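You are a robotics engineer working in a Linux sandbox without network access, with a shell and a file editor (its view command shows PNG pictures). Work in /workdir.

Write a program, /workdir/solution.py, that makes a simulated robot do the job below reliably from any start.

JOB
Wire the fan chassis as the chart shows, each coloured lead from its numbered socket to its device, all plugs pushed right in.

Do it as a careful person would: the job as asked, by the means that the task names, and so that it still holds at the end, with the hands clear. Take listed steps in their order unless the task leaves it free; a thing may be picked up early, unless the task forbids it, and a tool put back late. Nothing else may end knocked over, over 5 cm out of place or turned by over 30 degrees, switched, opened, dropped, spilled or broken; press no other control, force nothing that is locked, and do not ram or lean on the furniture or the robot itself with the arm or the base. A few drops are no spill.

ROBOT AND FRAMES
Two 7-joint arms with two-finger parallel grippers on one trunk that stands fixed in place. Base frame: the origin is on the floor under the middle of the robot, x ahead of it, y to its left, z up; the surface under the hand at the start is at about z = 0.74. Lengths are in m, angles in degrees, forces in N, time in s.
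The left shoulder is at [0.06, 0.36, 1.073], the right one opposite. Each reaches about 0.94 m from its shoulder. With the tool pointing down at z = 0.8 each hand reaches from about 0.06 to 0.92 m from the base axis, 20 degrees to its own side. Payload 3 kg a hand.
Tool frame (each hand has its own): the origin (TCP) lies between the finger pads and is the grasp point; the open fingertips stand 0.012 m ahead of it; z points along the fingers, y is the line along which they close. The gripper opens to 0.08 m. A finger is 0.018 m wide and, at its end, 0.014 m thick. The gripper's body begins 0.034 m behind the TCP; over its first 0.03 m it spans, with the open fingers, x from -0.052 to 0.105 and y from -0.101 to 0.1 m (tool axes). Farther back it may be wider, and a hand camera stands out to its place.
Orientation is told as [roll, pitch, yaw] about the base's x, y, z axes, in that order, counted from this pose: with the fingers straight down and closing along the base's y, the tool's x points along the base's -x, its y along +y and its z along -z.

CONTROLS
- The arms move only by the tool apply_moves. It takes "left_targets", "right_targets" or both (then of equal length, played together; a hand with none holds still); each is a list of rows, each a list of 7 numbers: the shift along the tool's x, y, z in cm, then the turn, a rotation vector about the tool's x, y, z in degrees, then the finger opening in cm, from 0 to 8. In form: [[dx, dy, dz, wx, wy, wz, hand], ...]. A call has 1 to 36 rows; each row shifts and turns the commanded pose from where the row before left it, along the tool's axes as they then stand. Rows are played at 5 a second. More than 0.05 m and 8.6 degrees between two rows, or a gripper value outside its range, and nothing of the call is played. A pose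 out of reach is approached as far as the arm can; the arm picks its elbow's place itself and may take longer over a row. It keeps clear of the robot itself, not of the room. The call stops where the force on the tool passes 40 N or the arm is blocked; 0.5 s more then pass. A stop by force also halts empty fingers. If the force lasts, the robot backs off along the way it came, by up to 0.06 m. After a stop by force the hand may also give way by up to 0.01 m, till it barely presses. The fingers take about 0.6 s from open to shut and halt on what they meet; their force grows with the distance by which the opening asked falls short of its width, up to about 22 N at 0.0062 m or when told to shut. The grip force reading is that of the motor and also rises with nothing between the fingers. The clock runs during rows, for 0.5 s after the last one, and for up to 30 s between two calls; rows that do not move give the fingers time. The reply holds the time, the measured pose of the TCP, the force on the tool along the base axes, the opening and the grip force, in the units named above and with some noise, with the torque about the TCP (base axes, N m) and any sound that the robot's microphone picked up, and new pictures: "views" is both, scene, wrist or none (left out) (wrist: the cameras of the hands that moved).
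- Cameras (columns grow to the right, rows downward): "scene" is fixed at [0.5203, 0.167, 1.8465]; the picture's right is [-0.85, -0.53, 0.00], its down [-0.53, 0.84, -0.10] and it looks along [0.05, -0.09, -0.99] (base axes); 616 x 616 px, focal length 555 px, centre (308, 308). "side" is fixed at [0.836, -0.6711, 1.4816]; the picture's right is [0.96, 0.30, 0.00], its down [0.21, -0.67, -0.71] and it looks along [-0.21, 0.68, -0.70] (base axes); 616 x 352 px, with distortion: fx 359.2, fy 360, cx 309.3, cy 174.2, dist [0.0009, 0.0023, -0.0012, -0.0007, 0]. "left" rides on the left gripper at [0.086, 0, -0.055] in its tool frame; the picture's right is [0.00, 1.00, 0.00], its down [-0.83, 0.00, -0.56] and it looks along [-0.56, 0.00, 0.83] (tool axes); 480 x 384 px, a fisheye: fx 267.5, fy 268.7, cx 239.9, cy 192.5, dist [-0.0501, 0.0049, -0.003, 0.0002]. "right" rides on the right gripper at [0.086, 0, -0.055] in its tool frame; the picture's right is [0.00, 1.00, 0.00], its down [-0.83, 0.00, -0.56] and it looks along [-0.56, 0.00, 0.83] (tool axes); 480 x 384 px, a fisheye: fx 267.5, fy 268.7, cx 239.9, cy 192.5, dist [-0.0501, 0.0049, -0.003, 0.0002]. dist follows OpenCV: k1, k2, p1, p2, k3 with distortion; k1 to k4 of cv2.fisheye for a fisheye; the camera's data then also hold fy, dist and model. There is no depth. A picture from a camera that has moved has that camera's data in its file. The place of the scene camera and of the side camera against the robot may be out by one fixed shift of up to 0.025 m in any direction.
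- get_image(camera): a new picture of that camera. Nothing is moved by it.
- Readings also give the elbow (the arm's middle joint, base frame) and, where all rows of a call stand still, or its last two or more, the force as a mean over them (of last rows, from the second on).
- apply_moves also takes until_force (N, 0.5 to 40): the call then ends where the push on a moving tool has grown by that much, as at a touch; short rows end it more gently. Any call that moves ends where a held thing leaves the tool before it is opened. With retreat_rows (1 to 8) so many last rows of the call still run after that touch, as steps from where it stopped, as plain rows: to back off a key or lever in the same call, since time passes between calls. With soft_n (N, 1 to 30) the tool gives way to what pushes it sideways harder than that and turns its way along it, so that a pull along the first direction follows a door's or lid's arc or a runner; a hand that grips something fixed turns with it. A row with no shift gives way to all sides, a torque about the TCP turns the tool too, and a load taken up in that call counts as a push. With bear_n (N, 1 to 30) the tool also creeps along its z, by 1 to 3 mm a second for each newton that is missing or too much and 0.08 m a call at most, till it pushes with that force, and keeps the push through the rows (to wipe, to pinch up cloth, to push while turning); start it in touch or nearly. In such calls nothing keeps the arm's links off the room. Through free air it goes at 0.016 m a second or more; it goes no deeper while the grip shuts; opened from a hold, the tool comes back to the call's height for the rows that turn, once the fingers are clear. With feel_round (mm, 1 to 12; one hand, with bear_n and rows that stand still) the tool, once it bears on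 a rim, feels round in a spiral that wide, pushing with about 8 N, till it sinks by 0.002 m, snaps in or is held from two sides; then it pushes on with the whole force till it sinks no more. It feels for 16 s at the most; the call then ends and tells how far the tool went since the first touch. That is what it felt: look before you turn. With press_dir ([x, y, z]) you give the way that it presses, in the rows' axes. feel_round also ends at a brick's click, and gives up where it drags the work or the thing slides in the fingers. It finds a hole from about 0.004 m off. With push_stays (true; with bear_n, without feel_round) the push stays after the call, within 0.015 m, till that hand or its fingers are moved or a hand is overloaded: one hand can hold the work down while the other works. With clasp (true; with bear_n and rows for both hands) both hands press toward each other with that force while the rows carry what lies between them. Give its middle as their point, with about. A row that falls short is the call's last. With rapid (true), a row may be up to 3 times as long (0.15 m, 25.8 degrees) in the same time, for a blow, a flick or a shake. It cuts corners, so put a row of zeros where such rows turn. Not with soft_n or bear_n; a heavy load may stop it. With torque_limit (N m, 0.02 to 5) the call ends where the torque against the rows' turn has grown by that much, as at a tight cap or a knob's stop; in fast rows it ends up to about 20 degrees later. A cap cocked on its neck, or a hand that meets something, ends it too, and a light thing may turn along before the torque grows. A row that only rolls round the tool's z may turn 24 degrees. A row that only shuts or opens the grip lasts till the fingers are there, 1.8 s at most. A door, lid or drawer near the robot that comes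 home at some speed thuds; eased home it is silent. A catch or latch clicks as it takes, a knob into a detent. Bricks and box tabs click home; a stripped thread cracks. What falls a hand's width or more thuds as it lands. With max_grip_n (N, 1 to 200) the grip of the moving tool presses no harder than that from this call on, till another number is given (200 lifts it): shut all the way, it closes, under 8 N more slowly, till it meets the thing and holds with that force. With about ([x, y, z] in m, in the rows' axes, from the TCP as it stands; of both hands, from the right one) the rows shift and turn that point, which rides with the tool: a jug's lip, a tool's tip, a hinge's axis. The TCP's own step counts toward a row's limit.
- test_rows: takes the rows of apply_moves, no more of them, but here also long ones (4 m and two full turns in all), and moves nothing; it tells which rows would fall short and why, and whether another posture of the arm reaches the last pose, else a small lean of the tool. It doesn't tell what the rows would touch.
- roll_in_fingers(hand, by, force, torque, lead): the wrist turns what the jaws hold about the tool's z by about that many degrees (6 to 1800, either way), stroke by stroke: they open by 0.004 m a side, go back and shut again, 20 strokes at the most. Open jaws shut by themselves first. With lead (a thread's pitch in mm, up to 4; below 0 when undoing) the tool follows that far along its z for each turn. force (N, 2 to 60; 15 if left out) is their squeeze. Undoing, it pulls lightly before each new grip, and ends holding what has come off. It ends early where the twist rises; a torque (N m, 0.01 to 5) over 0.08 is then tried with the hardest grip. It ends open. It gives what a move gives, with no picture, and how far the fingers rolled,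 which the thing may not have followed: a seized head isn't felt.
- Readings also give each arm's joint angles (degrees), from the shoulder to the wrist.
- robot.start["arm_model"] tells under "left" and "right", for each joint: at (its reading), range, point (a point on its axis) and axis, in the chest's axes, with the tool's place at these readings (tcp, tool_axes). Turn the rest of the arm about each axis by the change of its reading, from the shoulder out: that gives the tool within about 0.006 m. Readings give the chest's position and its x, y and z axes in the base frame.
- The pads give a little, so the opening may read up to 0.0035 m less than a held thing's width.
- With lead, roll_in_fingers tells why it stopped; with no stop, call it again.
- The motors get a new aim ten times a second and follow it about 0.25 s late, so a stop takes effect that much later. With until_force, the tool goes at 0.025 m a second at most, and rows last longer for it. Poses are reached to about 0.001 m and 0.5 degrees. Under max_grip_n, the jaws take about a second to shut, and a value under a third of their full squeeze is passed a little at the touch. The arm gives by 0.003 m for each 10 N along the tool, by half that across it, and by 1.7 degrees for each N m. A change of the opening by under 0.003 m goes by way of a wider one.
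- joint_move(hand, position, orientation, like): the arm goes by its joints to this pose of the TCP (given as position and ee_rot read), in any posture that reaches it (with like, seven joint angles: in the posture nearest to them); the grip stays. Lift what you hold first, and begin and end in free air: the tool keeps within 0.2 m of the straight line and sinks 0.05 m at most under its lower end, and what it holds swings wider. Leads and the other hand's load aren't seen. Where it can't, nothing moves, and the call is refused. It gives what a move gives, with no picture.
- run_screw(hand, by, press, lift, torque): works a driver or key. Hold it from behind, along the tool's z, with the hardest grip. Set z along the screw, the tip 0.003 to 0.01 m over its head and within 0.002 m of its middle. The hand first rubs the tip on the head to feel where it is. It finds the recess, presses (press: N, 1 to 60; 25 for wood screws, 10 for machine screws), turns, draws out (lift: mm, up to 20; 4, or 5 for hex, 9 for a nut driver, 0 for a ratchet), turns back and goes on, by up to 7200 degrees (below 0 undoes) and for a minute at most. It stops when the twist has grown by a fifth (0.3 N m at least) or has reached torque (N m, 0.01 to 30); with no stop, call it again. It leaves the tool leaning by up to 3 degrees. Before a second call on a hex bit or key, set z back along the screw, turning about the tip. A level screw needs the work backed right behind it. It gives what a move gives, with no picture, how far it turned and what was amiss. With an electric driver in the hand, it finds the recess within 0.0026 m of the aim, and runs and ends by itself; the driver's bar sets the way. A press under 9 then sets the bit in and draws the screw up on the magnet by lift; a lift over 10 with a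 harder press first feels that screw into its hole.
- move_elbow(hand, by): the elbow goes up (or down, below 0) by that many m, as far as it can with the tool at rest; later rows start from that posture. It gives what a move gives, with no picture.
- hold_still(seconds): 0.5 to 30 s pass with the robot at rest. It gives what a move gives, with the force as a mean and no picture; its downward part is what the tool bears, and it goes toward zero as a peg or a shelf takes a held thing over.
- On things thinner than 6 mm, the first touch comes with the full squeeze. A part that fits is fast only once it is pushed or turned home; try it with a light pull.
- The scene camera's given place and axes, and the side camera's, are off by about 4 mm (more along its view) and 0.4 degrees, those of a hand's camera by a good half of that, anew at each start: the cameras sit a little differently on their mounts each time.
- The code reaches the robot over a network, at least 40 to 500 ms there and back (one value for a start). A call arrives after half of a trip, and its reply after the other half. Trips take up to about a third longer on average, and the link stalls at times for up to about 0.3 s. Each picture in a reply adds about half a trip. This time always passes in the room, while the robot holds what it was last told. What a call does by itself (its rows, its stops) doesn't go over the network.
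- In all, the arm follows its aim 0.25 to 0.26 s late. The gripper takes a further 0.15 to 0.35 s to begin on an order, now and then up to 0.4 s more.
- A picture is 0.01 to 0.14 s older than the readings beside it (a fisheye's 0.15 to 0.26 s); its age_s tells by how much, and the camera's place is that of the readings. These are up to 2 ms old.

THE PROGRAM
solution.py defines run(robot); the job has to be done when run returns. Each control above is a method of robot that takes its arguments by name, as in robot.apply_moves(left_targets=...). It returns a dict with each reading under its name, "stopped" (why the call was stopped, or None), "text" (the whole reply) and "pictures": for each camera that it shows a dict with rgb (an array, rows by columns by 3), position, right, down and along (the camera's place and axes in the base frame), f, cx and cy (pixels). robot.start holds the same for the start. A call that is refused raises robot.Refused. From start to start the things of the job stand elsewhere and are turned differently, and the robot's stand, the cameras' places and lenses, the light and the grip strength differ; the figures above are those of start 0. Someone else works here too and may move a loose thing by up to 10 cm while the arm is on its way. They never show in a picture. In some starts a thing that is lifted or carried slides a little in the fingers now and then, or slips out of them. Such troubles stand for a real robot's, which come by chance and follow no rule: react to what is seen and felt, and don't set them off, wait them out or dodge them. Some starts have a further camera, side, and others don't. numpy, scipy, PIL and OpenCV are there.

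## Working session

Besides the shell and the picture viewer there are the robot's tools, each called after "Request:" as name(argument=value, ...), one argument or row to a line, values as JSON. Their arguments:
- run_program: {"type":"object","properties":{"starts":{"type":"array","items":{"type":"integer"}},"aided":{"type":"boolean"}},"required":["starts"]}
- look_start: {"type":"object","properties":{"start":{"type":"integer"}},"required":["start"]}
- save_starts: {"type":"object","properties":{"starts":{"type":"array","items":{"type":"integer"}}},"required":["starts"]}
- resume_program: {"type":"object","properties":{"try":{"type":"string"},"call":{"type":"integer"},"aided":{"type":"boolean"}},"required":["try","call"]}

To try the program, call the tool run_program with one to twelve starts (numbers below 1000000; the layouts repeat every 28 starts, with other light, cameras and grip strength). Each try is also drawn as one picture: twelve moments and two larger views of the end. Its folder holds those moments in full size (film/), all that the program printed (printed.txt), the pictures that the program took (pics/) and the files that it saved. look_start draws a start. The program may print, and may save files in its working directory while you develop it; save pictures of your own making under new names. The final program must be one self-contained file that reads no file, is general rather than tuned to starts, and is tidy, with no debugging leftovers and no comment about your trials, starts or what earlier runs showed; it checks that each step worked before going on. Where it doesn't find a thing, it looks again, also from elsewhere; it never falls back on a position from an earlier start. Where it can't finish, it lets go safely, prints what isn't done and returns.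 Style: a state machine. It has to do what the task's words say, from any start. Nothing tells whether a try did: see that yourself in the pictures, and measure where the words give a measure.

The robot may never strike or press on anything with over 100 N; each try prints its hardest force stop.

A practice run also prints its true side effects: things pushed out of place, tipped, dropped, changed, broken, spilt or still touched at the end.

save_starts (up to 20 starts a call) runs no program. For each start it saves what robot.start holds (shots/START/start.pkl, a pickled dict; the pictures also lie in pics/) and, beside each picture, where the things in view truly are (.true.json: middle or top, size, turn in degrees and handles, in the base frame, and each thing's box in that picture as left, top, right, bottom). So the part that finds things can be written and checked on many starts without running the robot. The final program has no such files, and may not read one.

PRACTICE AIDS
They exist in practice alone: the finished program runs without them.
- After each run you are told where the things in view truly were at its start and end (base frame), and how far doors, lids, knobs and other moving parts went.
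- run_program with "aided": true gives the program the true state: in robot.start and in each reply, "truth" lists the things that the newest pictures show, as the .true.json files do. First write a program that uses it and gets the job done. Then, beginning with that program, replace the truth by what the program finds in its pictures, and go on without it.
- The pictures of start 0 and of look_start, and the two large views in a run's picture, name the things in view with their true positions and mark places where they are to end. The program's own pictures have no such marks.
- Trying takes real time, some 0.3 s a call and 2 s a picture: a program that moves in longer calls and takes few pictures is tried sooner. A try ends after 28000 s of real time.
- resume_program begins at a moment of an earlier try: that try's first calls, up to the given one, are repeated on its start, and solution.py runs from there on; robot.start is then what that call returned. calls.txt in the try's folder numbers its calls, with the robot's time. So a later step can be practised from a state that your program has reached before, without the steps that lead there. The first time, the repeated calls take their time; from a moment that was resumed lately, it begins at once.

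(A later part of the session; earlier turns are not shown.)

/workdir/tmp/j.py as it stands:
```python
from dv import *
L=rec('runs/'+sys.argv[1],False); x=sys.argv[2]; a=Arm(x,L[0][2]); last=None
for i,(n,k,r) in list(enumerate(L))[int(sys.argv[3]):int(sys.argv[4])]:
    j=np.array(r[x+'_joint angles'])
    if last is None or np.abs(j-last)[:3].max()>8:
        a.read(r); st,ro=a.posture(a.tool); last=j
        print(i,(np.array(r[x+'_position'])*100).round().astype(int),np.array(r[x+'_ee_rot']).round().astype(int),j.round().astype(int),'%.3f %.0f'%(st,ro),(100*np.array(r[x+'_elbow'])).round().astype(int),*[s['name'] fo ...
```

```bash
cd /workdir; cat src/40_arms.py src/70_machine.py
```

```text
# ---------------------------------------------------------------- moving the arms

UPPER_ARM, FOREARM, FOREARM_KINK = 0.3266, 0.3928, np.radians(12.1)
WRIST_OFFSET, WRIST_TO_TCP, FULL_STRETCH = 0.088, 0.207, 0.711
ROW_TURN, ROWS_PER_CALL = 8.0, 36
MAX_WINDING = 35
WIDE_OPEN = 0.08


class Setback(Exception):
    """A step didn't work out; the hand has to let go and the bench be surveyed anew."""


class Arm:
    def __init__(self, side, start):
        self.side, self.sign = side, 1 if side == "left" else -1
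        model = start["arm_model"][side]
        self.shoulder = np.add(start["chest position"], np.dot(model["point"][0], start["chest axes"]))
        self.roll_range = np.array(model["range"][6])
        self.opening = WIDE_OPEN
        self.read(start)
        picture = start["pictures"][side]
        camera = pose(picture["position"])
        axes = np.column_stack([picture["right"], picture["down"], picture["along"]])
        camera[:3, :3] = Rotation.from_matrix(axes).as_matrix()
        self.mount, self.calibrations = inverse(self.tool) @ camera, []

    def read(self, reply):
        self.tool = tool_pose(reply[self.side + "_position"], *reply[self.side + "_ee_rot"][::-1])
        self.width, self.joints = reply[self.side + "_grip_width"], reply[self.side + "_joint angles"]
        self.force = np.array(reply.get(self.side + "_mean force", reply[self.side + "_wrist_force"]))

    def view(self, reply):
        """The hand camera's picture; each one with wide open fingers refines the camera's place."""
        view = View(reply["pictures"][self.side], self.tool, self.width, self.mount)
        if self.opening == WIDE_OPEN and len(self.calibrations) < 4 and calibrate_on_fingers(view):
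            self.calibrations.append(view.mount)
            self.mount = np.mean(self.calibrations, 0)
        return view

    def posture(self, tools):
        """The wrist's distance from the shoulder and the last joint's angle, with the elbow up."""
        along = tools[..., :3, 2]
        forearm = flange = tools[..., :3, 3] - WRIST_TO_TCP * along - self.shoulder
        for _ in range(3):
            outward = unit(forearm - along * dot(forearm, along))
            wrist = flange - WRIST_OFFSET * outward
            stretch = np.sqrt(dot(wrist, wrist))
            bend = np.arccos(np.minimum((stretch ** 2 + FOREARM ** 2 - UPPER_ARM ** 2) / (2 * stretch * FOREARM), 1))
            rise = np.arcsin(wrist[..., 2:] / stretch) - bend - FOREARM_KINK
            forearm = np.concatenate([unit(wrist[..., :2]) * np.cos(rise), np.sin(rise)], -1)
        roll = np.degrees(np.arctan2(-dot(outward, tools[..., :3, 1]), -dot(outward, tools[..., :3, 0])))
        return stretch[..., 0], wrap(self.sign * roll[..., 0], self.roll_range.mean())

    def reaches(self, tools, spare=0.0, spare_turn=4):
        stretch, roll = self.posture(tools)
        return ((0.25 < stretch) & (stretch < FULL_STRETCH - spare)
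                & (np.abs(roll - self.roll_range.mean()) < np.ptp(self.roll_range) / 2 - spare_turn))

    def bearing(self, place):
        x, y, _ = place - self.shoulder
        return np.degrees(np.arctan2(y, x))

    def shifted(self, tool, shift):
        """The tool shifted without a turn of the wrist, and drawn toward the shoulder if that is too far."""
        tool = tool.copy()
        turn = self.bearing(tool[:3, 3] + shift) - self.bearing(tool[:3, 3])
        tool[:3, :3] = pose(yaw=turn)[:3, :3] @ tool[:3, :3]
        tool[:3, 3] += shift
        while self.posture(tool)[0] > FULL_STRETCH - 0.01:
            tool[:2, 3] += 0.01 * unit(self.shoulder[:2] - tool[:2, 3])
        return tool

    def coordinates(self, tool):
        """Place, yaw, pitch and roll, with the yaw counted the way the wrist has to turn to it."""
        roll, pitch, yaw = Rotation.from_matrix((tool @ FINGERS_DOWN)[:3, :3]).as_euler("xyz", degrees=True)
        middle = self.bearing(tool[:3, 3]) + self.sign * self.posture(tool)[1]
        return np.array([*tool[:3, 3], wrap(yaw, middle), pitch, roll])

    def eased(self, goal):
        """Waypoints that begin and end slowly, so that a hanging lead hardly swings."""
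        start, end = self.coordinates(self.tool), self.coordinates(goal)
        shares = np.sin(np.linspace(0, np.pi / 2, 2 + max(10, int(1.6 * len(self.rows([goal], 0.05)))))) ** 2
        return [tool_pose(point[:3], *point[3:]) for point in start + shares[1:, None] * (end - start)]

    def rows(self, waypoints, step, at_least=1):
        """Shifts and turns through the waypoints, none longer than a step."""
        points = np.array([self.coordinates(tool) for tool in (self.tool, *waypoints)])
        legs = np.abs(np.diff(points, axis=0))
        turns = legs[:, 3] + np.linalg.norm(legs[:, 4:], axis=1)
        counts = 1 + np.maximum(np.linalg.norm(legs[:, :3], axis=1) / step, turns / ROW_TURN).astype(int)
        counts = np.maximum(counts, counts * at_least // max(counts.sum(), 1))
        poses = [self.tool] + [tool_pose(point[:3], *point[3:])
                               for start, end, count in zip(points, points[1:], counts)
                               for point in np.linspace(start, end, count + 1)[1:]]
        changes = [inverse(before) @ after for before, after in zip(poses, poses[1:])]
        return [[*(100 * change[:3, 3]), *Rotation.from_matrix(change[:3, :3]).as_rotvec(degrees=True)]
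                for change in changes]


class Arms:
    """Both arms, moved through waypoints in the base frame."""

    def __init__(self, robot):
        self.robot = robot
        self.both = [Arm(side, robot.start) for side in ("left", "right")]
        self.heard = Counter()

    def other(self, arm):
        return self.both[arm is self.both[0]]

    def move(self, ways, step=0.045, rest=0, look=False, **options):
        """Play the waypoints of one or both arms and `rest` rows more; return the last reply."""
        longest = max(len(arm.rows(waypoints, step)) for arm, waypoints in ways.items())
        rows = {arm: arm.rows(waypoints, step, longest) for arm, waypoints in ways.items()}
        count = longest + max(rest, 2 * look)
        for first in range(0, count, ROWS_PER_CALL):
            last = min(first + ROWS_PER_CALL, count)
            for arm, own in rows.items():
                options[arm.side + "_targets"] = [[*map(float, row), float(100 * arm.opening)]
                                                  for row in (own + [[0] * 6] * count)[first:last]]
            if look and last == count:
                options["views"] = "wrist"
            reply = self.robot.apply_moves(**options)
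            for arm in self.both:
                arm.read(reply)
            for sounds in re.findall(r"^heard: (.*)", reply["text"], re.MULTILINE):
                self.heard.update(re.findall(r"\w+", sounds))
            if reply["stopped"] and "until_force" not in options:
                raise Setback(reply["stopped"])
            if reply["stopped"]:
                return reply
        if any(waypoints and apart(arm.tool, waypoints[-1]) > 0.03 for arm, waypoints in ways.items()):
            raise Setback("a hand fell short of its goal")
        return reply

    def unwind(self, arm):
        """Bring back the first and third joints, which creep toward their ends as the arm moves to and fro."""
        first, second, third, *others = arm.joints
        if abs(third) > MAX_WINDING:
            like = [-arm.sign * arm.bearing(arm.tool[:3, 3]), second * np.cos(np.radians(third)), 0,
                    others[0], 0, others[2], arm.posture(arm.tool)[1]]
            *place, yaw, pitch, roll = arm.coordinates(arm.tool).tolist()
            with suppress(self.robot.Refused):
                arm.read(self.robot.joint_move(hand=arm.side, position=place, orientation=[roll, pitch, wrap(yaw)],
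                                               like=[*map(float, like)]))

    def look(self, ways, **options):
        reply = self.move(ways, look=True, **options)
        return [arm.view(reply) for arm in ways]

    def grip(self, arm, opening):
        arm.opening = opening
        self.move({arm: []}, rest=2)


# ---------------------------------------------------------------- the state machine

SHUT, EMPTY_BELOW, RELEASE_OPENING = 0.0, 0.009, 0.023
SQUARE_WIDTH = (0.0128, 0.0156)   # the opening's reading with a plug flat between the pads
ON_RIM, NEARLY_IN = 0.0065, 0.003   # how far out a plug stops if it misses its socket, or has surely entered
TOUCH_FORCE, SNAG_FORCE, PUSH_FORCE, HARD_PUSH = 4, 4, 14, 19
AIM_OFFSETS = (0, 0.0015, -0.0015)  # in height, for each push in a row
MAX_ROUNDS, MAX_SETBACKS, MAX_REGRIPS = 60, 30, 3
# Where the hands go to survey the bench: distance from the chassis's front, to the side, height.
INNER_VIEWPOINT, OUTER_VIEWPOINT = (0.21, 0.20, 0.25), (0.20, 0.52, 0.26)
FURTHER_VIEWPOINTS = ((0.16, 0.15, 0.20), (0.30, 0.30, 0.28), (0.12, 0.40, 0.24))
# Where they go, in the base frame, to look for the chassis.
SEARCH_PLACES = ((0.52, 0.22, 1.02), (0.42, 0.16, 1.05), (0.60, 0.30, 1.02), (0.50, 0.40, 1.08))


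class State(Enum):
    SEARCH = auto()
    SURVEY = auto()
    CHOOSE = auto()
    RAKE = auto()
    APPROACH = auto()
    TAKE = auto()
    HOIST = auto()
    CARRY = auto()
    AIM = auto()
    ENTER = auto()
    PUSH_HOME = auto()
    PUT_BACK = auto()
    LAY_DOWN = auto()
    LET_GO = auto()
    INSPECT = auto()
    REGRIP = auto()
    FINISH = auto()
    DONE = auto()


class Wiring:
    """Each state is the method of its name, which returns the next state."""

    def __init__(self, robot):
        self.robot = robot
        self.arms = Arms(robot)
        self.bench = Bench()
        self.planner = Planner(self.bench, self.arms)
        self.errand = self.holding = None
        self.standing_out = {}
        self.regrips = Counter()
        self.missing = set()
        self.rounds = self.setbacks = self.further_looks = self.aims = 0

    def run(self):
        found = self.bench.locate_chassis([arm.view(self.robot.start) for arm in self.arms.both])
        state = State.SURVEY if found else State.SEARCH
        while state is not State.DONE:
            try:
                state = getattr(self, state.name.lower())()
            except (Setback, self.robot.Refused) as trouble:
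                print(f"Setback in {state.name}: {trouble}")
                state = self.after_setback(state)

    def after_setback(self, state):
        self.setbacks += 1
        if state is State.FINISH:
            return State.DONE
        if self.setbacks > MAX_SETBACKS:
            return State.FINISH
        if self.errand and self.arm.opening == SHUT and self.arm.width > EMPTY_BELOW:
            if state in (State.CARRY, State.AIM):
                return State.PUT_BACK
            if state in (State.TAKE, State.HOIST, State.PUT_BACK):
                return State.LAY_DOWN
        return State.LET_GO if self.errand else State.SEARCH

    @property
    def arm(self):
        return self.errand.arm

    @property
    def held(self):
        """The pose of the plug in the fingers."""
        return self.arm.tool @ inverse(self.holding)

    @property
    def still_out(self):
        """How far the plug in the fingers is from being right in."""
        return SEATED - self.bench.local(self.held)[0, 3]

    @property
    def worth_pushing(self):
        return [socket for socket in self.standing_out if self.regrips[socket] < MAX_REGRIPS]

    @property
    def held_square(self):
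        return SQUARE_WIDTH[0] < self.arm.width < SQUARE_WIDTH[1]

    def move_plug(self, *frames, **options):
        return self.move_hand([frame @ self.holding for frame in frames], **options)

    def move_hand(self, way, **options):
        reply = self.arms.move({self.arm: way}, **options)
        if self.arm.width < EMPTY_BELOW:
            raise Setback("the plug slipped out of the fingers")
        return reply

    def go_over(self, tool, opening):
        idle = self.arms.other(self.arm)
        ways = self.viewpoints(OUTER_VIEWPOINT)
        self.arm.opening = opening
        self.arms.move({self.arm: [raised(tool, BENCH_Z + 0.14 - tool[2, 3])], idle: ways[idle]})
        self.arms.unwind(self.arm)

    def viewpoints(self, viewpoint):
        distance, aside, height = viewpoint
        for arm in self.arms.both:
            arm.opening = WIDE_OPEN
        return {arm: [self.bench.chassis @ tool_pose((-distance, arm.sign * aside, height - SOCKET_HEIGHT), 0, -8)]
                for arm in self.arms.both}

    def holds_well(self, view, headroom=CABLE_THICKNESS):
        """Measure how the plug sits in the fingers; tell whether it can be pushed home like that."""
        if self.holding[0, 0] > 0 or not self.held_square:
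            return False
        frame, share = fit_held_plug(view, self.errand.plug.colour, self.held, headroom)
        if share < 0.5:
            return False
        self.holding = inverse(frame) @ self.arm.tool
        x, _, z = transform(self.holding, (0, 0, FINGER_TIP))
        return x > -0.011 and z < 0.002 and self.planner.can_insert(self.errand, self.arm, self.held, self.holding)

    def search(self):
        """Look for the chassis from several places."""
        for x, y, z in SEARCH_PLACES:
            for arm in self.arms.both:
                arm.opening = WIDE_OPEN
            if self.bench.locate_chassis(self.arms.look(
                    {arm: [tool_pose((x, arm.sign * y, z), 0, -8)] for arm in self.arms.both})):
                return State.SURVEY
        print("The chassis wasn't found.")
        return State.FINISH

    def survey(self):
        """Find the chassis and the loose plugs with both hand cameras."""
        self.rounds += 1
        if self.rounds > MAX_ROUNDS:
            return State.FINISH
        views = self.arms.look(self.viewpoints(INNER_VIEWPOINT))
        if not self.bench.locate_chassis(views):
            return State.SEARCH
        if self.further_looks:
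            views += self.arms.look(self.viewpoints(FURTHER_VIEWPOINTS[self.further_looks - 1]))
        self.bench.survey(views + self.arms.look(self.viewpoints(OUTER_VIEWPOINT)))
        for arm in self.arms.both:
            self.arms.unwind(arm)
        return State.CHOOSE

    def choose(self):
        """Settle which plug is next, and how it is to be taken; look from elsewhere while a lead is missing."""
        self.errand, self.aims = self.planner.next_errand(), 0
        missing = set(self.bench.waiting) - set(self.bench.courses)
        if (missing - self.missing or self.errand is None) and self.further_looks < len(FURTHER_VIEWPOINTS):
            self.further_looks += 1
            return State.SURVEY
        if self.errand is None:
            return State.FINISH
        self.missing, self.further_looks = missing, 0
        return State.APPROACH if self.errand.grasp else State.RAKE

    def rake(self):
        """Draw a plug that can't be taken as it lies into the open, with the fingers shut."""
        arm, tool = self.arm, self.errand.tool
        self.planner.tried.append(self.errand)
        self.go_over(tool, SHUT)
        self.arms.move({arm: [raised(tool, 0.045)]}, step=0.02)
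        self.arms.move({arm: [tool]}, step=0.004, until_force=TOUCH_FORCE)
        if apart(arm.tool, tool) > 0.006:
            raise Setback("the fingers came down on something")
        self.arms.move({arm: [pose(self.errand.stroke) @ arm.tool]}, step=0.005, until_force=6)
        self.arms.move({arm: [pose(-0.004 * unit(self.errand.stroke)) @ arm.tool]})
        return State.LET_GO

    def approach(self):
        """Look at the plug from close above, where it may have been moved meanwhile."""
        plug = self.errand.plug
        upright = raised(level(plug.pose) @ Grasp(0, 0, self.errand.grasp.skew).on_plug @ pose((-0.015, 0, 0)), HOVER)
        lookout = upright if self.arm.reaches(upright) else raised(self.errand.tool, HOVER)
        self.go_over(lookout, 0.06)
        view, = self.arms.look({self.arm: [lookout]})
        near = [found for found in find_plugs(view, plug.colour, view.clear_of_hand)
                if apart(found.pose, plug.pose) < 0.025]
        if not near:
            self.bench.misses.append(plug.pose)
            self.planner.tried.append(self.errand)
            raise Setback(f"the {plug.colour} plug isn't where it was seen")
        plug.pose, _ = fit_plug([view], plug.colour, near[0].pose, (0.003, 0.003, 0.0001, 8, 4, 4))
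        self.bench.views.append(view)
        errand = self.planner.with_grasp(self.errand, {self.arm: 0})
        self.planner.tried.append(errand)
        if errand.cost == np.inf:
            raise Setback(f"the {plug.colour} plug can't be taken as it lies")
        self.errand = errand
        return State.TAKE

    def take(self):
        """Close the fingers on the plug, lift it and look how it is held."""
        arm, grasp, tool = self.arm, self.errand.grasp, self.errand.tool
        arm.opening = grasp.opening
        self.arms.move({arm: [raised(tool, HOVER), raised(tool, 0.016)]}, step=0.02, rest=1)
        self.arms.move({arm: [raised(tool, -0.003 if grasp.roll else 0)]}, step=0.003, until_force=TOUCH_FORCE)
        if transform(arm.tool, finger_points(grasp.opening))[:, 2].min() > BENCH_Z + 0.009:
            raise Setback("the fingers came down on something")
        arm.opening, self.holding = SHUT, raised(grasp.holding, max(arm.tool[2, 3] - tool[2, 3], 0))
        self.arms.move({arm: [raised(arm.tool, -0.0015 if grasp.roll else 0)]}, rest=4)
        if arm.width < EMPTY_BELOW:
            raise Setback("the fingers closed on nothing")
        freed = self.planner.freeing_place(self.errand, self.held, self.holding)
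        if freed is not None:
            self.move_plug(freed, step=0.004)
        ready = self.planner.is_ready(self.errand)
        reply = self.move_plug(raised(self.held, HOVER), step=0.02, look=ready)
        if ready and self.holds_well(arm.view(reply)):
            return State.CARRY
        return State.PUT_BACK if self.bench.begun(self.errand.plug.colour) else State.HOIST

    def hoist(self):
        """Lift the whole lead clear of the bench and lay it out straight elsewhere."""
        errand, arm, planner = self.errand, self.arm, self.planner
        planner.moves[errand.plug.colour, arm] += 1
        spot = None if errand.room_for else planner.lane_place(errand, arm, self.holding)
        ready = spot is not None
        if not ready:
            spot = planner.waiting_place(errand, arm, self.holding)
        if spot is None:
            raise Setback(f"there is no room for the {errand.plug.colour} lead")
        way = [spot @ pose((-behind, 0, height)) @ self.holding for behind, height in LAYING_WAY]
        taken_at = arm.tool
        if self.move_hand(planner.hoisting_way(errand, self.held), step=0.025, until_force=SNAG_FORCE)["stopped"]:
            self.move_hand([taken_at], step=0.025)
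            raise Setback(f"the {errand.plug.colour} lead is caught on something")
        self.move_hand(arm.eased(way[0]), step=0.05)
        self.arms.unwind(arm)
        reply = self.move_hand(way[1:], step=0.03, look=ready)
        errand = self.errand = replace(errand, plug=self.bench.laid_out(errand.plug.colour, spot))
        if (ready and self.holds_well(arm.view(reply))
                and planner.insertion_cost(errand, arm, spot, self.holding) < 1 + planner.onward_cost(errand, spot)):
            return State.CARRY
        return State.LAY_DOWN

    def carry(self):
        """Bring the plug in front of its socket, the cable trailing behind."""
        before = self.bench.in_socket(self.errand.socket, STAND_OFF)
        self.move_plug(*self.planner.route(self.errand, self.held, before), step=0.025)
        return State.AIM

    def aim(self):
        """Measure the socket and the held plug in one picture; a socket that doesn't show calls for a new survey."""
        socket, failures, self.aims = self.errand.socket, self.planner.failed_pushes, self.aims + 1
        before = raised(self.bench.in_socket(socket, STAND_OFF), -0.0005 * lean(self.holding))
        view = self.arm.view(self.move_plug(before, step=0.015, look=True))
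        shift = socket_mark(socket, (0.0072, 0.0052)).find(view, self.bench.chassis, 0.005, likeness=0.7)
        if shift is not None:
            self.bench.chassis = self.bench.chassis @ pose((0, shift[1], 0))
        view.blank_from(transform(self.bench.chassis, (0, SOCKETS[socket], -0.009)))   # its rim looks like a nose
        sure = shift is not None or any(failures[socket, arm] for arm in self.arms.both)
        if self.holds_well(view, 0.001) and self.aims <= len(AIM_OFFSETS):
            if sure:
                return State.ENTER
            if self.aims == 1:
                return State.AIM
        failures[socket, self.arm] += 1
        return State.PUT_BACK

    def enter(self):
        """Push the plug into the socket; where it stops on the rim, aim again."""
        socket, miss = self.errand.socket, AIM_OFFSETS[self.aims - 1]
        clear, beyond = (raised(self.bench.in_socket(socket, out), miss) for out in (0.015, -0.008))
        self.arms.heard["snap"] = 0
        self.move_plug(clear, step=0.008, rest=1)
        self.move_plug(beyond, step=0.0012, until_force=PUSH_FORCE)
        if self.arms.heard["snap"] or self.still_out < ON_RIM:
            return State.PUSH_HOME
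        self.move_plug(self.bench.in_socket(socket, 0.02), step=0.006)
        return State.AIM

    def push_home(self):
        """Push till the plug is heard to snap in. If it is nearly in, grip it anew; otherwise draw it out."""
        socket, heard = self.errand.socket, self.arms.heard
        if not heard["snap"]:
            beyond = self.held @ pose((max(self.still_out, 0) + 0.007, 0, 0))
            self.move_plug(beyond, step=0.0012, until_force=HARD_PUSH)
        self.standing_out.pop(socket, None)
        if not heard.pop("snap", 0):
            regripped = socket in self.bench.inserted
            if self.regrips[socket] < MAX_REGRIPS if regripped else self.still_out > NEARLY_IN:
                pops = heard["pop"]
                self.move_plug(self.held @ pose((-0.02, 0, 0)), step=0.002, until_force=PUSH_FORCE)
                heard["pop"] = pops
                if self.still_out > 0.012:
                    self.bench.inserted.pop(socket, None)
                    return State.AIM
            self.standing_out[socket] = max(self.still_out, 0.002)
        self.bench.inserted[socket] = Plug(self.errand.plug.colour, self.bench.in_socket(socket), 1.0)
        return State.LET_GO

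    def put_back(self):
        """Carry the plug to where it can be taken better, or by the other hand."""
        spot = self.planner.resting_place(self.errand, self.held, self.holding)
        self.move_plug(*self.planner.route(self.errand, self.held, spot), step=0.025)
        return State.LAY_DOWN

    def lay_down(self):
        """Lower the plug onto the bench. One that lay on its side is rolled, so that it tips flat."""
        arm, spot = self.arm, level(self.held)
        rolled = [frame for frame in (spot @ pose((0, 0, 0.07), roll=roll) for roll in (55, -55))
                  if arm.reaches(frame @ self.holding, 0.02)
                  and self.bench.clearance(frame @ self.holding, SPRING_OPENING, self.errand.plug) > 0]
        if rolled and not self.held_square:
            self.move_plug(raised(spot, 0.09), rolled[self.rounds % len(rolled)], step=0.02)
        else:
            self.move_plug(raised(spot, 0.014), step=0.02)
            self.move_plug(spot, step=0.003, until_force=TOUCH_FORCE)
        if self.bench.clearance(arm.tool, SPRING_OPENING, self.errand.plug) > 0:
            self.arms.grip(arm, SPRING_OPENING)
        return State.LET_GO

    def let_go(self):
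        """Open the fingers and lift the hand clear."""
        arm = self.arm
        if self.errand.grasp and arm.opening < RELEASE_OPENING:
            self.arms.grip(arm, max(RELEASE_OPENING, arm.width + 0.006))
        self.arms.move({arm: [raised(arm.tool, max(BENCH_Z + 0.14 - arm.tool[2, 3], 0.01))]}, step=0.025)
        if self.worth_pushing:
            return State.REGRIP
        return State.INSPECT if self.arms.heard.pop("pop", 0) or not self.bench.waiting else State.SURVEY

    def inspect(self):
        """Look straight down on the chassis's front: each plug has to be there, and right in."""
        self.arms.move(self.viewpoints(INNER_VIEWPOINT))
        ways = {}
        for arm in self.arms.both:
            over = self.bench.chassis @ tool_pose((SEATED, 0.135 * arm.sign, 0.19), 180, 25) @ pose(-arm.mount[:3, 3])
            ways[arm] = [pose(arm.tool[:3, 3] - over[:3, 3]) @ over, over]
        views = self.arms.look(ways)
        self.arms.move({arm: [way[0], *self.viewpoints(INNER_VIEWPOINT)[arm]] for arm, way in ways.items()})
        outs = {socket: self.bench.stands_out(socket, views) for socket in self.bench.inserted}
        for socket in [socket for socket, out in outs.items() if out is None]:
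            del self.bench.inserted[socket], outs[socket]
        usual = np.median(list(outs.values())) if len(outs) > 3 else 0
        self.standing_out = {socket: out - usual for socket, out in outs.items() if out - usual > NEARLY_IN}
        if self.worth_pushing:
            return State.REGRIP
        return State.SURVEY if self.bench.waiting else State.FINISH

    def regrip(self):
        """Take hold of a plug that stands out of its socket."""
        socket = self.worth_pushing[0]
        self.regrips[socket] += 1
        self.errand, self.aims = self.planner.reseating(socket, self.standing_out[socket]), 0
        arm, tool, self.holding = self.arm, self.errand.tool, self.errand.grasp.holding
        self.go_over(tool, self.errand.grasp.opening)
        self.arms.move({arm: [raised(tool, 0.016)]}, step=0.02)
        self.arms.heard["snap"] = 0
        if self.arms.move({arm: [tool]}, step=0.003, until_force=TOUCH_FORCE)["stopped"]:
            raise Setback("the fingers came down on something")
        self.arms.grip(arm, SHUT)
        if arm.width < EMPTY_BELOW:
            del self.bench.inserted[socket], self.standing_out[socket]
            raise Setback(f"there is no plug in socket {socket}")
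        return State.PUSH_HOME

    def finish(self):
        """Say what isn't done, and leave the hands open and clear."""
        for colour, sockets in CHART.items():
            for socket in sockets:
                if socket not in self.bench.inserted or socket in self.standing_out:
                    print(f"Not done: the {colour} lead isn't right in socket {socket}.")
        for arm in self.arms.both:
            if arm.tool[2, 3] < BENCH_Z + 0.15:
                self.arms.grip(arm, max(arm.opening, RELEASE_OPENING))
                self.arms.move({arm: [raised(arm.tool, 0.15)]}, step=0.025)
        return State.DONE


def run(robot):
    Wiring(robot).run()
```

```bash
cd /workdir; python3 tmp/r.py 021_start49 | head -12; python3 tmp/j.py 021_start49 left 62 77; cat tmp/r.py tmp/dv.py tmp/trace.py tmp/build.sh tmp/ed.py
```

```text
021_start49 [[-164.0, 164.0], [-99.0, 99.0], [-164.0, 164.0], [6.0, 174.0], [-164.0, 164.0], [-33.0, 179.0], [-209.0, 119.0]]
67 l [ 51.4 -24.8  88.2] [   0.   -0. -109.] [ 37.  53.  25.  69. -22.  62. -46.] 0.669 -56 left hand out of reach, approached as far as the arm can: row 21 (row 21: the arm would meet the other arm; short by 0.034 m and 4.0 degrees)
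67 r [ 54.1 -39.5  99.8] [ 0. -8.  7.] [ -3.  -9.  -1. 143.   2.  38. -13.] 0.385 -13 left hand out of reach, approached as far as the arm can: row 21 (row 21: the arm would meet the other arm; short by 0.034 m and 4.0 degrees)
71 l [ 51.  -24.8  88.9] [   0.   -0. -110.] [ 42.  51.  17.  70. -15.  61. -49.] 0.667 -56 left hand out of reach, approached as far as the arm can: row 21 (row 21: the arm would meet the other arm; short by 0.035 m and 5.0 degrees)
71 r [ 53.8 -39.6  99.7] [ 0. -8.  6.] [ -3.  -9.  -2. 143.   2.  38. -13.] 0.382 -13 left hand out of reach, approached as far as the arm can: row 21 (row 21: the arm would meet the other arm; short by 0.035 m and 5.0 degrees)
75 l [ 51.5 -24.7  88.6] [  -0.   -1. -110.] [ 47.  50.   9.  70.  -8.  60. -53.] 0.670 -57 left hand out of reach, approached as far as the arm can: row 21 (row 21: the arm would meet the other arm; short by 0.037 m and 5.0 degrees)
75 r [ 54.  -39.5  99.5] [ 0. -8.  7.] [ -3.  -9.  -2. 143.   2.  38. -13.] 0.383 -13 left hand out of reach, approached as far as the arm can: row 21 (row 21: the arm would meet the other arm; short by 0.037 m and 5.0 degrees)
76 l [ 51.5 -24.6  88.9] [   0.   -1. -110.] [ 47.  50.   9.  70.  -7.  60. -53.] 0.669 -57 left hand out of reach, approached as far as the arm can: row 1 (row 1: the arm would meet the other arm; short by 0.008 m and 0.0 degrees)
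80 l [ 51.6 -24.7  88.7] [   0.   -0. -108.] [ 34.  54.  30.  68. -27.  63. -43.] 0.670 -55 left hand out of reach, approached as far as the arm can: row 21 (row 21: the arm would meet the other arm; short by 0.041 m and 5.0 degrees)
80 r [ 54.2 -39.6  99.8] [-0. -8.  7.] [ -3.  -9.  -2. 142.   2.  39. -13.] 0.388 -13 left hand out of reach, approached as far as the arm can: row 21 (row 21: the arm would meet the other arm; short by 0.041 m and 5.0 degrees)
84 l [ 51.3 -25.   88.2] [  -0.   -0. -109.] [ 39.  53.  22.  68. -20.  62. -47.] 0.671 -56 left hand out of reach, approached as far as the arm can: row 21 (row 21: the arm would meet the other arm; short by 0.036 m and 5.0 degrees)
84 r [ 54.2 -39.8 100.2] [ 0. -8.  7.] [ -3.  -9.  -2. 142.   2.  39. -13.] 0.387 -13 left hand out of reach, approached as far as the arm can: row 21 (row 21: the arm would meet the other arm; short by 0.036 m and 5.0 degrees)
62 [65 29 79] [ 0 -8  7] [ -4  33  10 121 -22  20  30] 0.487 20 [ 30  37 129] enter push_home
64 [65 29 88] [ 0 -8  7] [ -9  22  15 124 -15  28  24] 0.479 17 [ 25  37 134] let_go
65 [45 32 99] [ 0 -8  7] [ -8 -26  16 159   8  38   8] 0.295 15 [  0  33 139]
66 [ 42  63 100] [ 0 -8  7] [-23 -14 -15 148   0  40 -31] 0.360 -35 [  5  38 140] survey choose
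67 [ 51 -25  88] [   0    0 -109] [ 37  53  25  69 -22  62 -46] 0.669 -56 [ 28  16 120] approach
69 [45 32 99] [ 0 -8  7] [ -1 -25   8 159   2  38  12] 0.296 16 [  0  35 139]
70 [ 42  63 100] [ 0 -8  7] [-16 -14 -22 147  -2  40 -29] 0.365 -35 [  5  39 140] survey choose
71 [ 51 -25  89] [   0    0 -110] [ 42  51  17  70 -15  61 -49] 0.667 -56 [ 26  14 121] approach
73 [45 32 99] [ 0 -8  7] [  6 -25   0 159  -2  38  15] 0.295 15 [  0  37 139]
74 [ 42  64 100] [ 0 -8  7] [ -7 -15 -32 147  -6  39 -27] 0.363 -36 [  4  40 140] survey choose
75 [ 52 -25  89] [   0   -1 -110] [ 47  50   9  70  -8  60 -53] 0.670 -57 [ 25  13 121] approach
from dv import *
for name in sys.argv[1:]:
    L=rec('runs/'+name,False); arms={x:Arm(x,L[0][2]) for x in('left','right')}
    print(name, L[0][2]['arm_model']['left']['range'] if name==sys.argv[1] else '')
    for i,(n,k,r) in enumerate(L):
        if 'out of reach' in r.get('text',''):
            for x in arms:
                if x+'_targets' in k:
                    a=arms[x]; a.read(r); st,ro=a.posture(a.tool)
                    t=[l for l in r['text'].split('\n') if 'out of reach' in l][0]
                    print(i,x[0],np.array(r[x+'_position'])*100,np.array(r[x+'_ee_rot']).round(),np.array(r[x+'_joint angles']).round(),'%.3f %.0f'%(st,ro),t[:160] if i<130 else re.findall(r'[\d.]+',t))
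from core import *
import core, re, glob, sys, os
from recio import rec
from mont import mont
np.set_printoptions(precision=1,suppress=True,linewidth=200)
class Run:
    def __init__(s,name):
        s.d='runs/'+name; s.L=rec(s.d,False); s.lines=open(s.d+'/log.txt').read().split('\n'); s.arms={x:Arm(x,s.L[0][2]) for x in('left','right')}
        for x,a in s.arms.items():
            for i in [0,1,2]:
                if x in s.L[i][2]['pictures']: s.view(i,x)
            a.opening=0
    def view(s,i,side=None):
        r=s.L[i][2]; side=side or [x for x in r['pictures'] if x in s.arms][0]; p=r['pictures'][side]
        a=s.arms[side]; a.read(r); v=a.view({'pictures':{side:{**p,'rgb':cv2.imread(p['file'])[...,::-1].copy()}}}); v.side=side; return v
    def survey_views(s,i):
        js=[i]*bool(s.L[i][2].get('pictures')); j=i-1
        while j>0 and 'states' not in s.L[j][2]:
            if s.L[j][2].get('pictures'): js.insert(0,j)
            j-=1
        return [s.view(j,x) for j in js for x in('left','right')]
    def calls(s,state):
        return [int(m[1]) for l in s.lines if (m:=re.match(r'\[(\d+)\] \S+ '+state+' ',l)) and (state=='survey' or s.L[int(m[1])][2]['pictures'])]
    def truth(s,i,near,colour=None):
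        T=[t for t in s.L[i][2].get('truth',[]) if t['name'].endswith((colour or '')+' plug')]
        t=min(T,key=lambda t:np.linalg.norm(t['centre']-near[:3,3]))
        return t['name'].split()[0],pose(t['centre'],t['yaw']+90,90-t['tilt'])@pose((-0.001,0,0))
def draw_box(im,view,frame,box,k,o,col=(0,255,255)):
    c=corners(box); p=(view.project(transform(frame,c))-o+0.5)*k-0.5
    for i in range(8):
        for j in range(i):
            if (c[i]!=c[j]).sum()==1: cv2.line(im,tuple(np.rint(p[i]).astype(int)),tuple(np.rint(p[j]).astype(int)),col,1)
def crop(view,centre,half,k):
    o=np.rint(centre).astype(int)-half; im=cv2.copyMakeBorder(view.rgb[...,::-1].astype(np.uint8),200,200,200,200,0)
    return cv2.resize(im[o[1]+200:o[1]+200+2*half,o[0]+200:o[0]+200+2*half],None,fx=k,fy=k,interpolation=cv2.INTER_CUBIC),o
def restore(R,i):
    """bench and planner as at the survey that ended with call i"""
    st=[s for s in R.L[i][2]['states'] if s['name']=='survey'][0]
    b=Bench(); b.chassis=st['chassis']; b.inserted={k:Plug(c,b.in_socket(k),1.0) for k,c in st['inserted'].items()}
    b.survey(R.survey_views(i))
    class A: pass
    arms=Arms.__new__(Arms); arms.both=[R.arms['left'],R.arms['right']]
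    return b,Planner(b,arms)

# ---- development trace ----
import time as _time
MAX_ROUNDS=26
_N={}
def _spy(o,name):
    f=getattr(o,name) if o else globals()[name]
    def g(*a,**k):
        r=f(*a,**k); _N.setdefault(name,[]).append(r); return r
    setattr(o,name,g) if o else globals().__setitem__(name,g)
_spy(None,'fit_held_plug'); _spy(Mark,'find'); _spy(Bench,'stands_out')
def _truth():
    for n,k,r in reversed(_REC.log):
        if r.get('pictures'): return r.get('truth') or []
    return []
def _vs_truth(colour,frame):
    T=[t for t in _truth() if t['name']==colour+' plug']
    if not T: return ''
    t=min(T,key=lambda t:np.linalg.norm(t['centre']-frame[:3,3]))
    e=inverse(pose(t['centre'],t.get('yaw',0)+90)@pose((-0.001,0,0)))@frame
    return 'err %s %.0f t%s'%(_v(1000*e[:3,3]),heading(e),t.get('tilt'))
def _v(a,n=1): return ','.join(('%.'+str(n)+'f')%x for x in a)
def _eul(f): return Rotation.from_matrix(f[:3,:3]).as_euler('xyz',degrees=True)
def _loc(s,f):
    l=s.bench.local(f); return '%.0f,%.0f,%.0f'%(-100*l[0,3],100*l[1,3],heading(l))
def _wrapstate(name):
    f=getattr(Wiring,name)
    def g(s):
        t=_time.process_time(); n0=len(_REC.log); c0=s.bench.chassis; _N.clear(); nxt=None
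        try:
            nxt=f(s); return nxt
        finally:
            e=s.errand; m=''
            try:
                if name=='survey':
                    m='%s %.2f '%(_v(1000*s.bench.chassis[:2,3]),heading(s.bench.chassis))+' '.join('%s:%s(%.1f)'%(p.colour[:3],_loc(s,p.pose),p.score) for p in s.bench.loose)+' in %d '%len(s.bench.inserted)+' '.join('%s>%s:%.1f'%(t,c,w) for c in s.bench.courses for t,w in s.bench.on_top_of(c).items())
                elif name in('choose','approach') and e: m='%s %s->%s %s %s cost %.1f %s'%(e.plug.colour,_loc(s,e.plug.pose),'for '+e.room_for if e.room_for else e.socket,e.arm.side,'p%d r%d s%d b%.0f y%.1f h%d'%(e.grasp.pitch,e.grasp.roll,e.grasp.skew,1000*e.grasp.back,1000*e.grasp.play,e.grasp.high) if e.grasp else 'RAKE '+_loc(s,e.tool@FINGERS_DOWN)+' '+_v(100*e.stroke[:2]),e.cost,_vs_truth(e.plug.colour,e.plug.pose))
                elif name=='inspect': m=' '.join('None' if v is None else '%.1f'%(1000*v) for v in _N['stands_out'])
                elif name in('enter','push_home'):
                    a=s.arm.side
                    for n,k,r in _REC.log[n0:]:
                        if 'until_force' in k: m+=_v(1000*(inverse(s.bench.in_socket(e.socket))@tool_pose(r[a+'_position'],*r[a+'_ee_rot'][::-1])@inverse(s.holding))[:3,3])+('! ' if r['stopped'] else ' ')
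                elif name in('take','aim'):
                    m='w %.1f tip %s p %.0f sh %.2f F %s '%(1000*s.arm.width,_v(1000*transform(s.holding,(0,0,FINGER_TIP))),-_eul(s.holding@FINGERS_DOWN)[1],_N.get('fit_held_plug',[(0,-1)])[-1][1],_v(s.arm.force@s.bench.chassis[:3,:3],0))
                    if name=='aim': m+=('dc %s '%_v(1000*(transform(inverse(c0),s.bench.in_socket(e.socket)[:3,3])-(SEATED,SOCKETS[e.socket],0))[:2]) if _N['find'][0] is not None else 'UNSEEN ')
                    m+=_vs_truth(e.plug.colour,s.held)
                elif name in('lay_down','put_back'): m=_loc(s,s.held)
                elif name=='hoist': m=_loc(s,s.held)+' w%.1f'%(1000*s.arm.width)
                elif name in('search','rake','regrip','finish'): m='.'
            except Exception as x: m+=' ?'+repr(x)
            snd=[l[7:] for n,k,r in _REC.log[n0:] for l in r.get('text','').split('\n') if l.startswith('heard')]+['FORCESTOP' for n,k,r in _REC.log[n0:] if 'its limit' in (r.get('stopped') or '')]+['REACH' for n,k,r in _REC.log[n0:] if 'out of reach' in r.get('text','')]
            clock=[r['clock'] for n,k,r in _REC.log if 'clock' in r][-1]
            _REC.log[-1][2].setdefault('states',[]).append(dict(name=name,chassis=s.bench.chassis,inserted={k:p.colour for k,p in s.bench.inserted.items()},holding=s.holding,errand=e and (e.plug.colour,e.plug.pose,e.socket,e.arm.side,e.tool),loose=[(p.colour,p.pose,p.score) for p in s.bench.loose]))
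            if m or snd: print('%.0fs(%.0f)'%(clock,_time.process_time()-t),name,m,*snd)
    setattr(Wiring,name,g)
for _s in State:
    if _s.name!='DONE': _wrapstate(_s.name.lower())
#!/bin/bash
cd /workdir
cat src/[0-9]*.py > tmp/core.py
if [ "$1" = final ]; then cp tmp/core.py solution.py; else cat tmp/core.py $@ tmp/devwrap.py > solution.py; fi
python3 -m py_compile solution.py
def sub(f,a,b):
    f='/workdir/'+f if '/' in f else [x for x in __import__('glob').glob('/workdir/src/'+f+'*')][0]
    s=open(f).read(); assert s.count(a)==1,(f,a,s.count(a)); open(f,'w').write(s.replace(a,b))
def between(f,a,z,b):
    f='/workdir/'+f if '/' in f else [x for x in __import__('glob').glob('/workdir/src/'+f+'*')][0]
    s=open(f).read(); assert s.count(a)==1,(f,a,s.count(a)); i=s.index(a); j=s.index(z,i+1); open(f,'w').write(s[:i]+b+s[j:])Exception ignored on flushing sys.stdout:
BrokenPipeError: [Errno 32] Broken pipe
```

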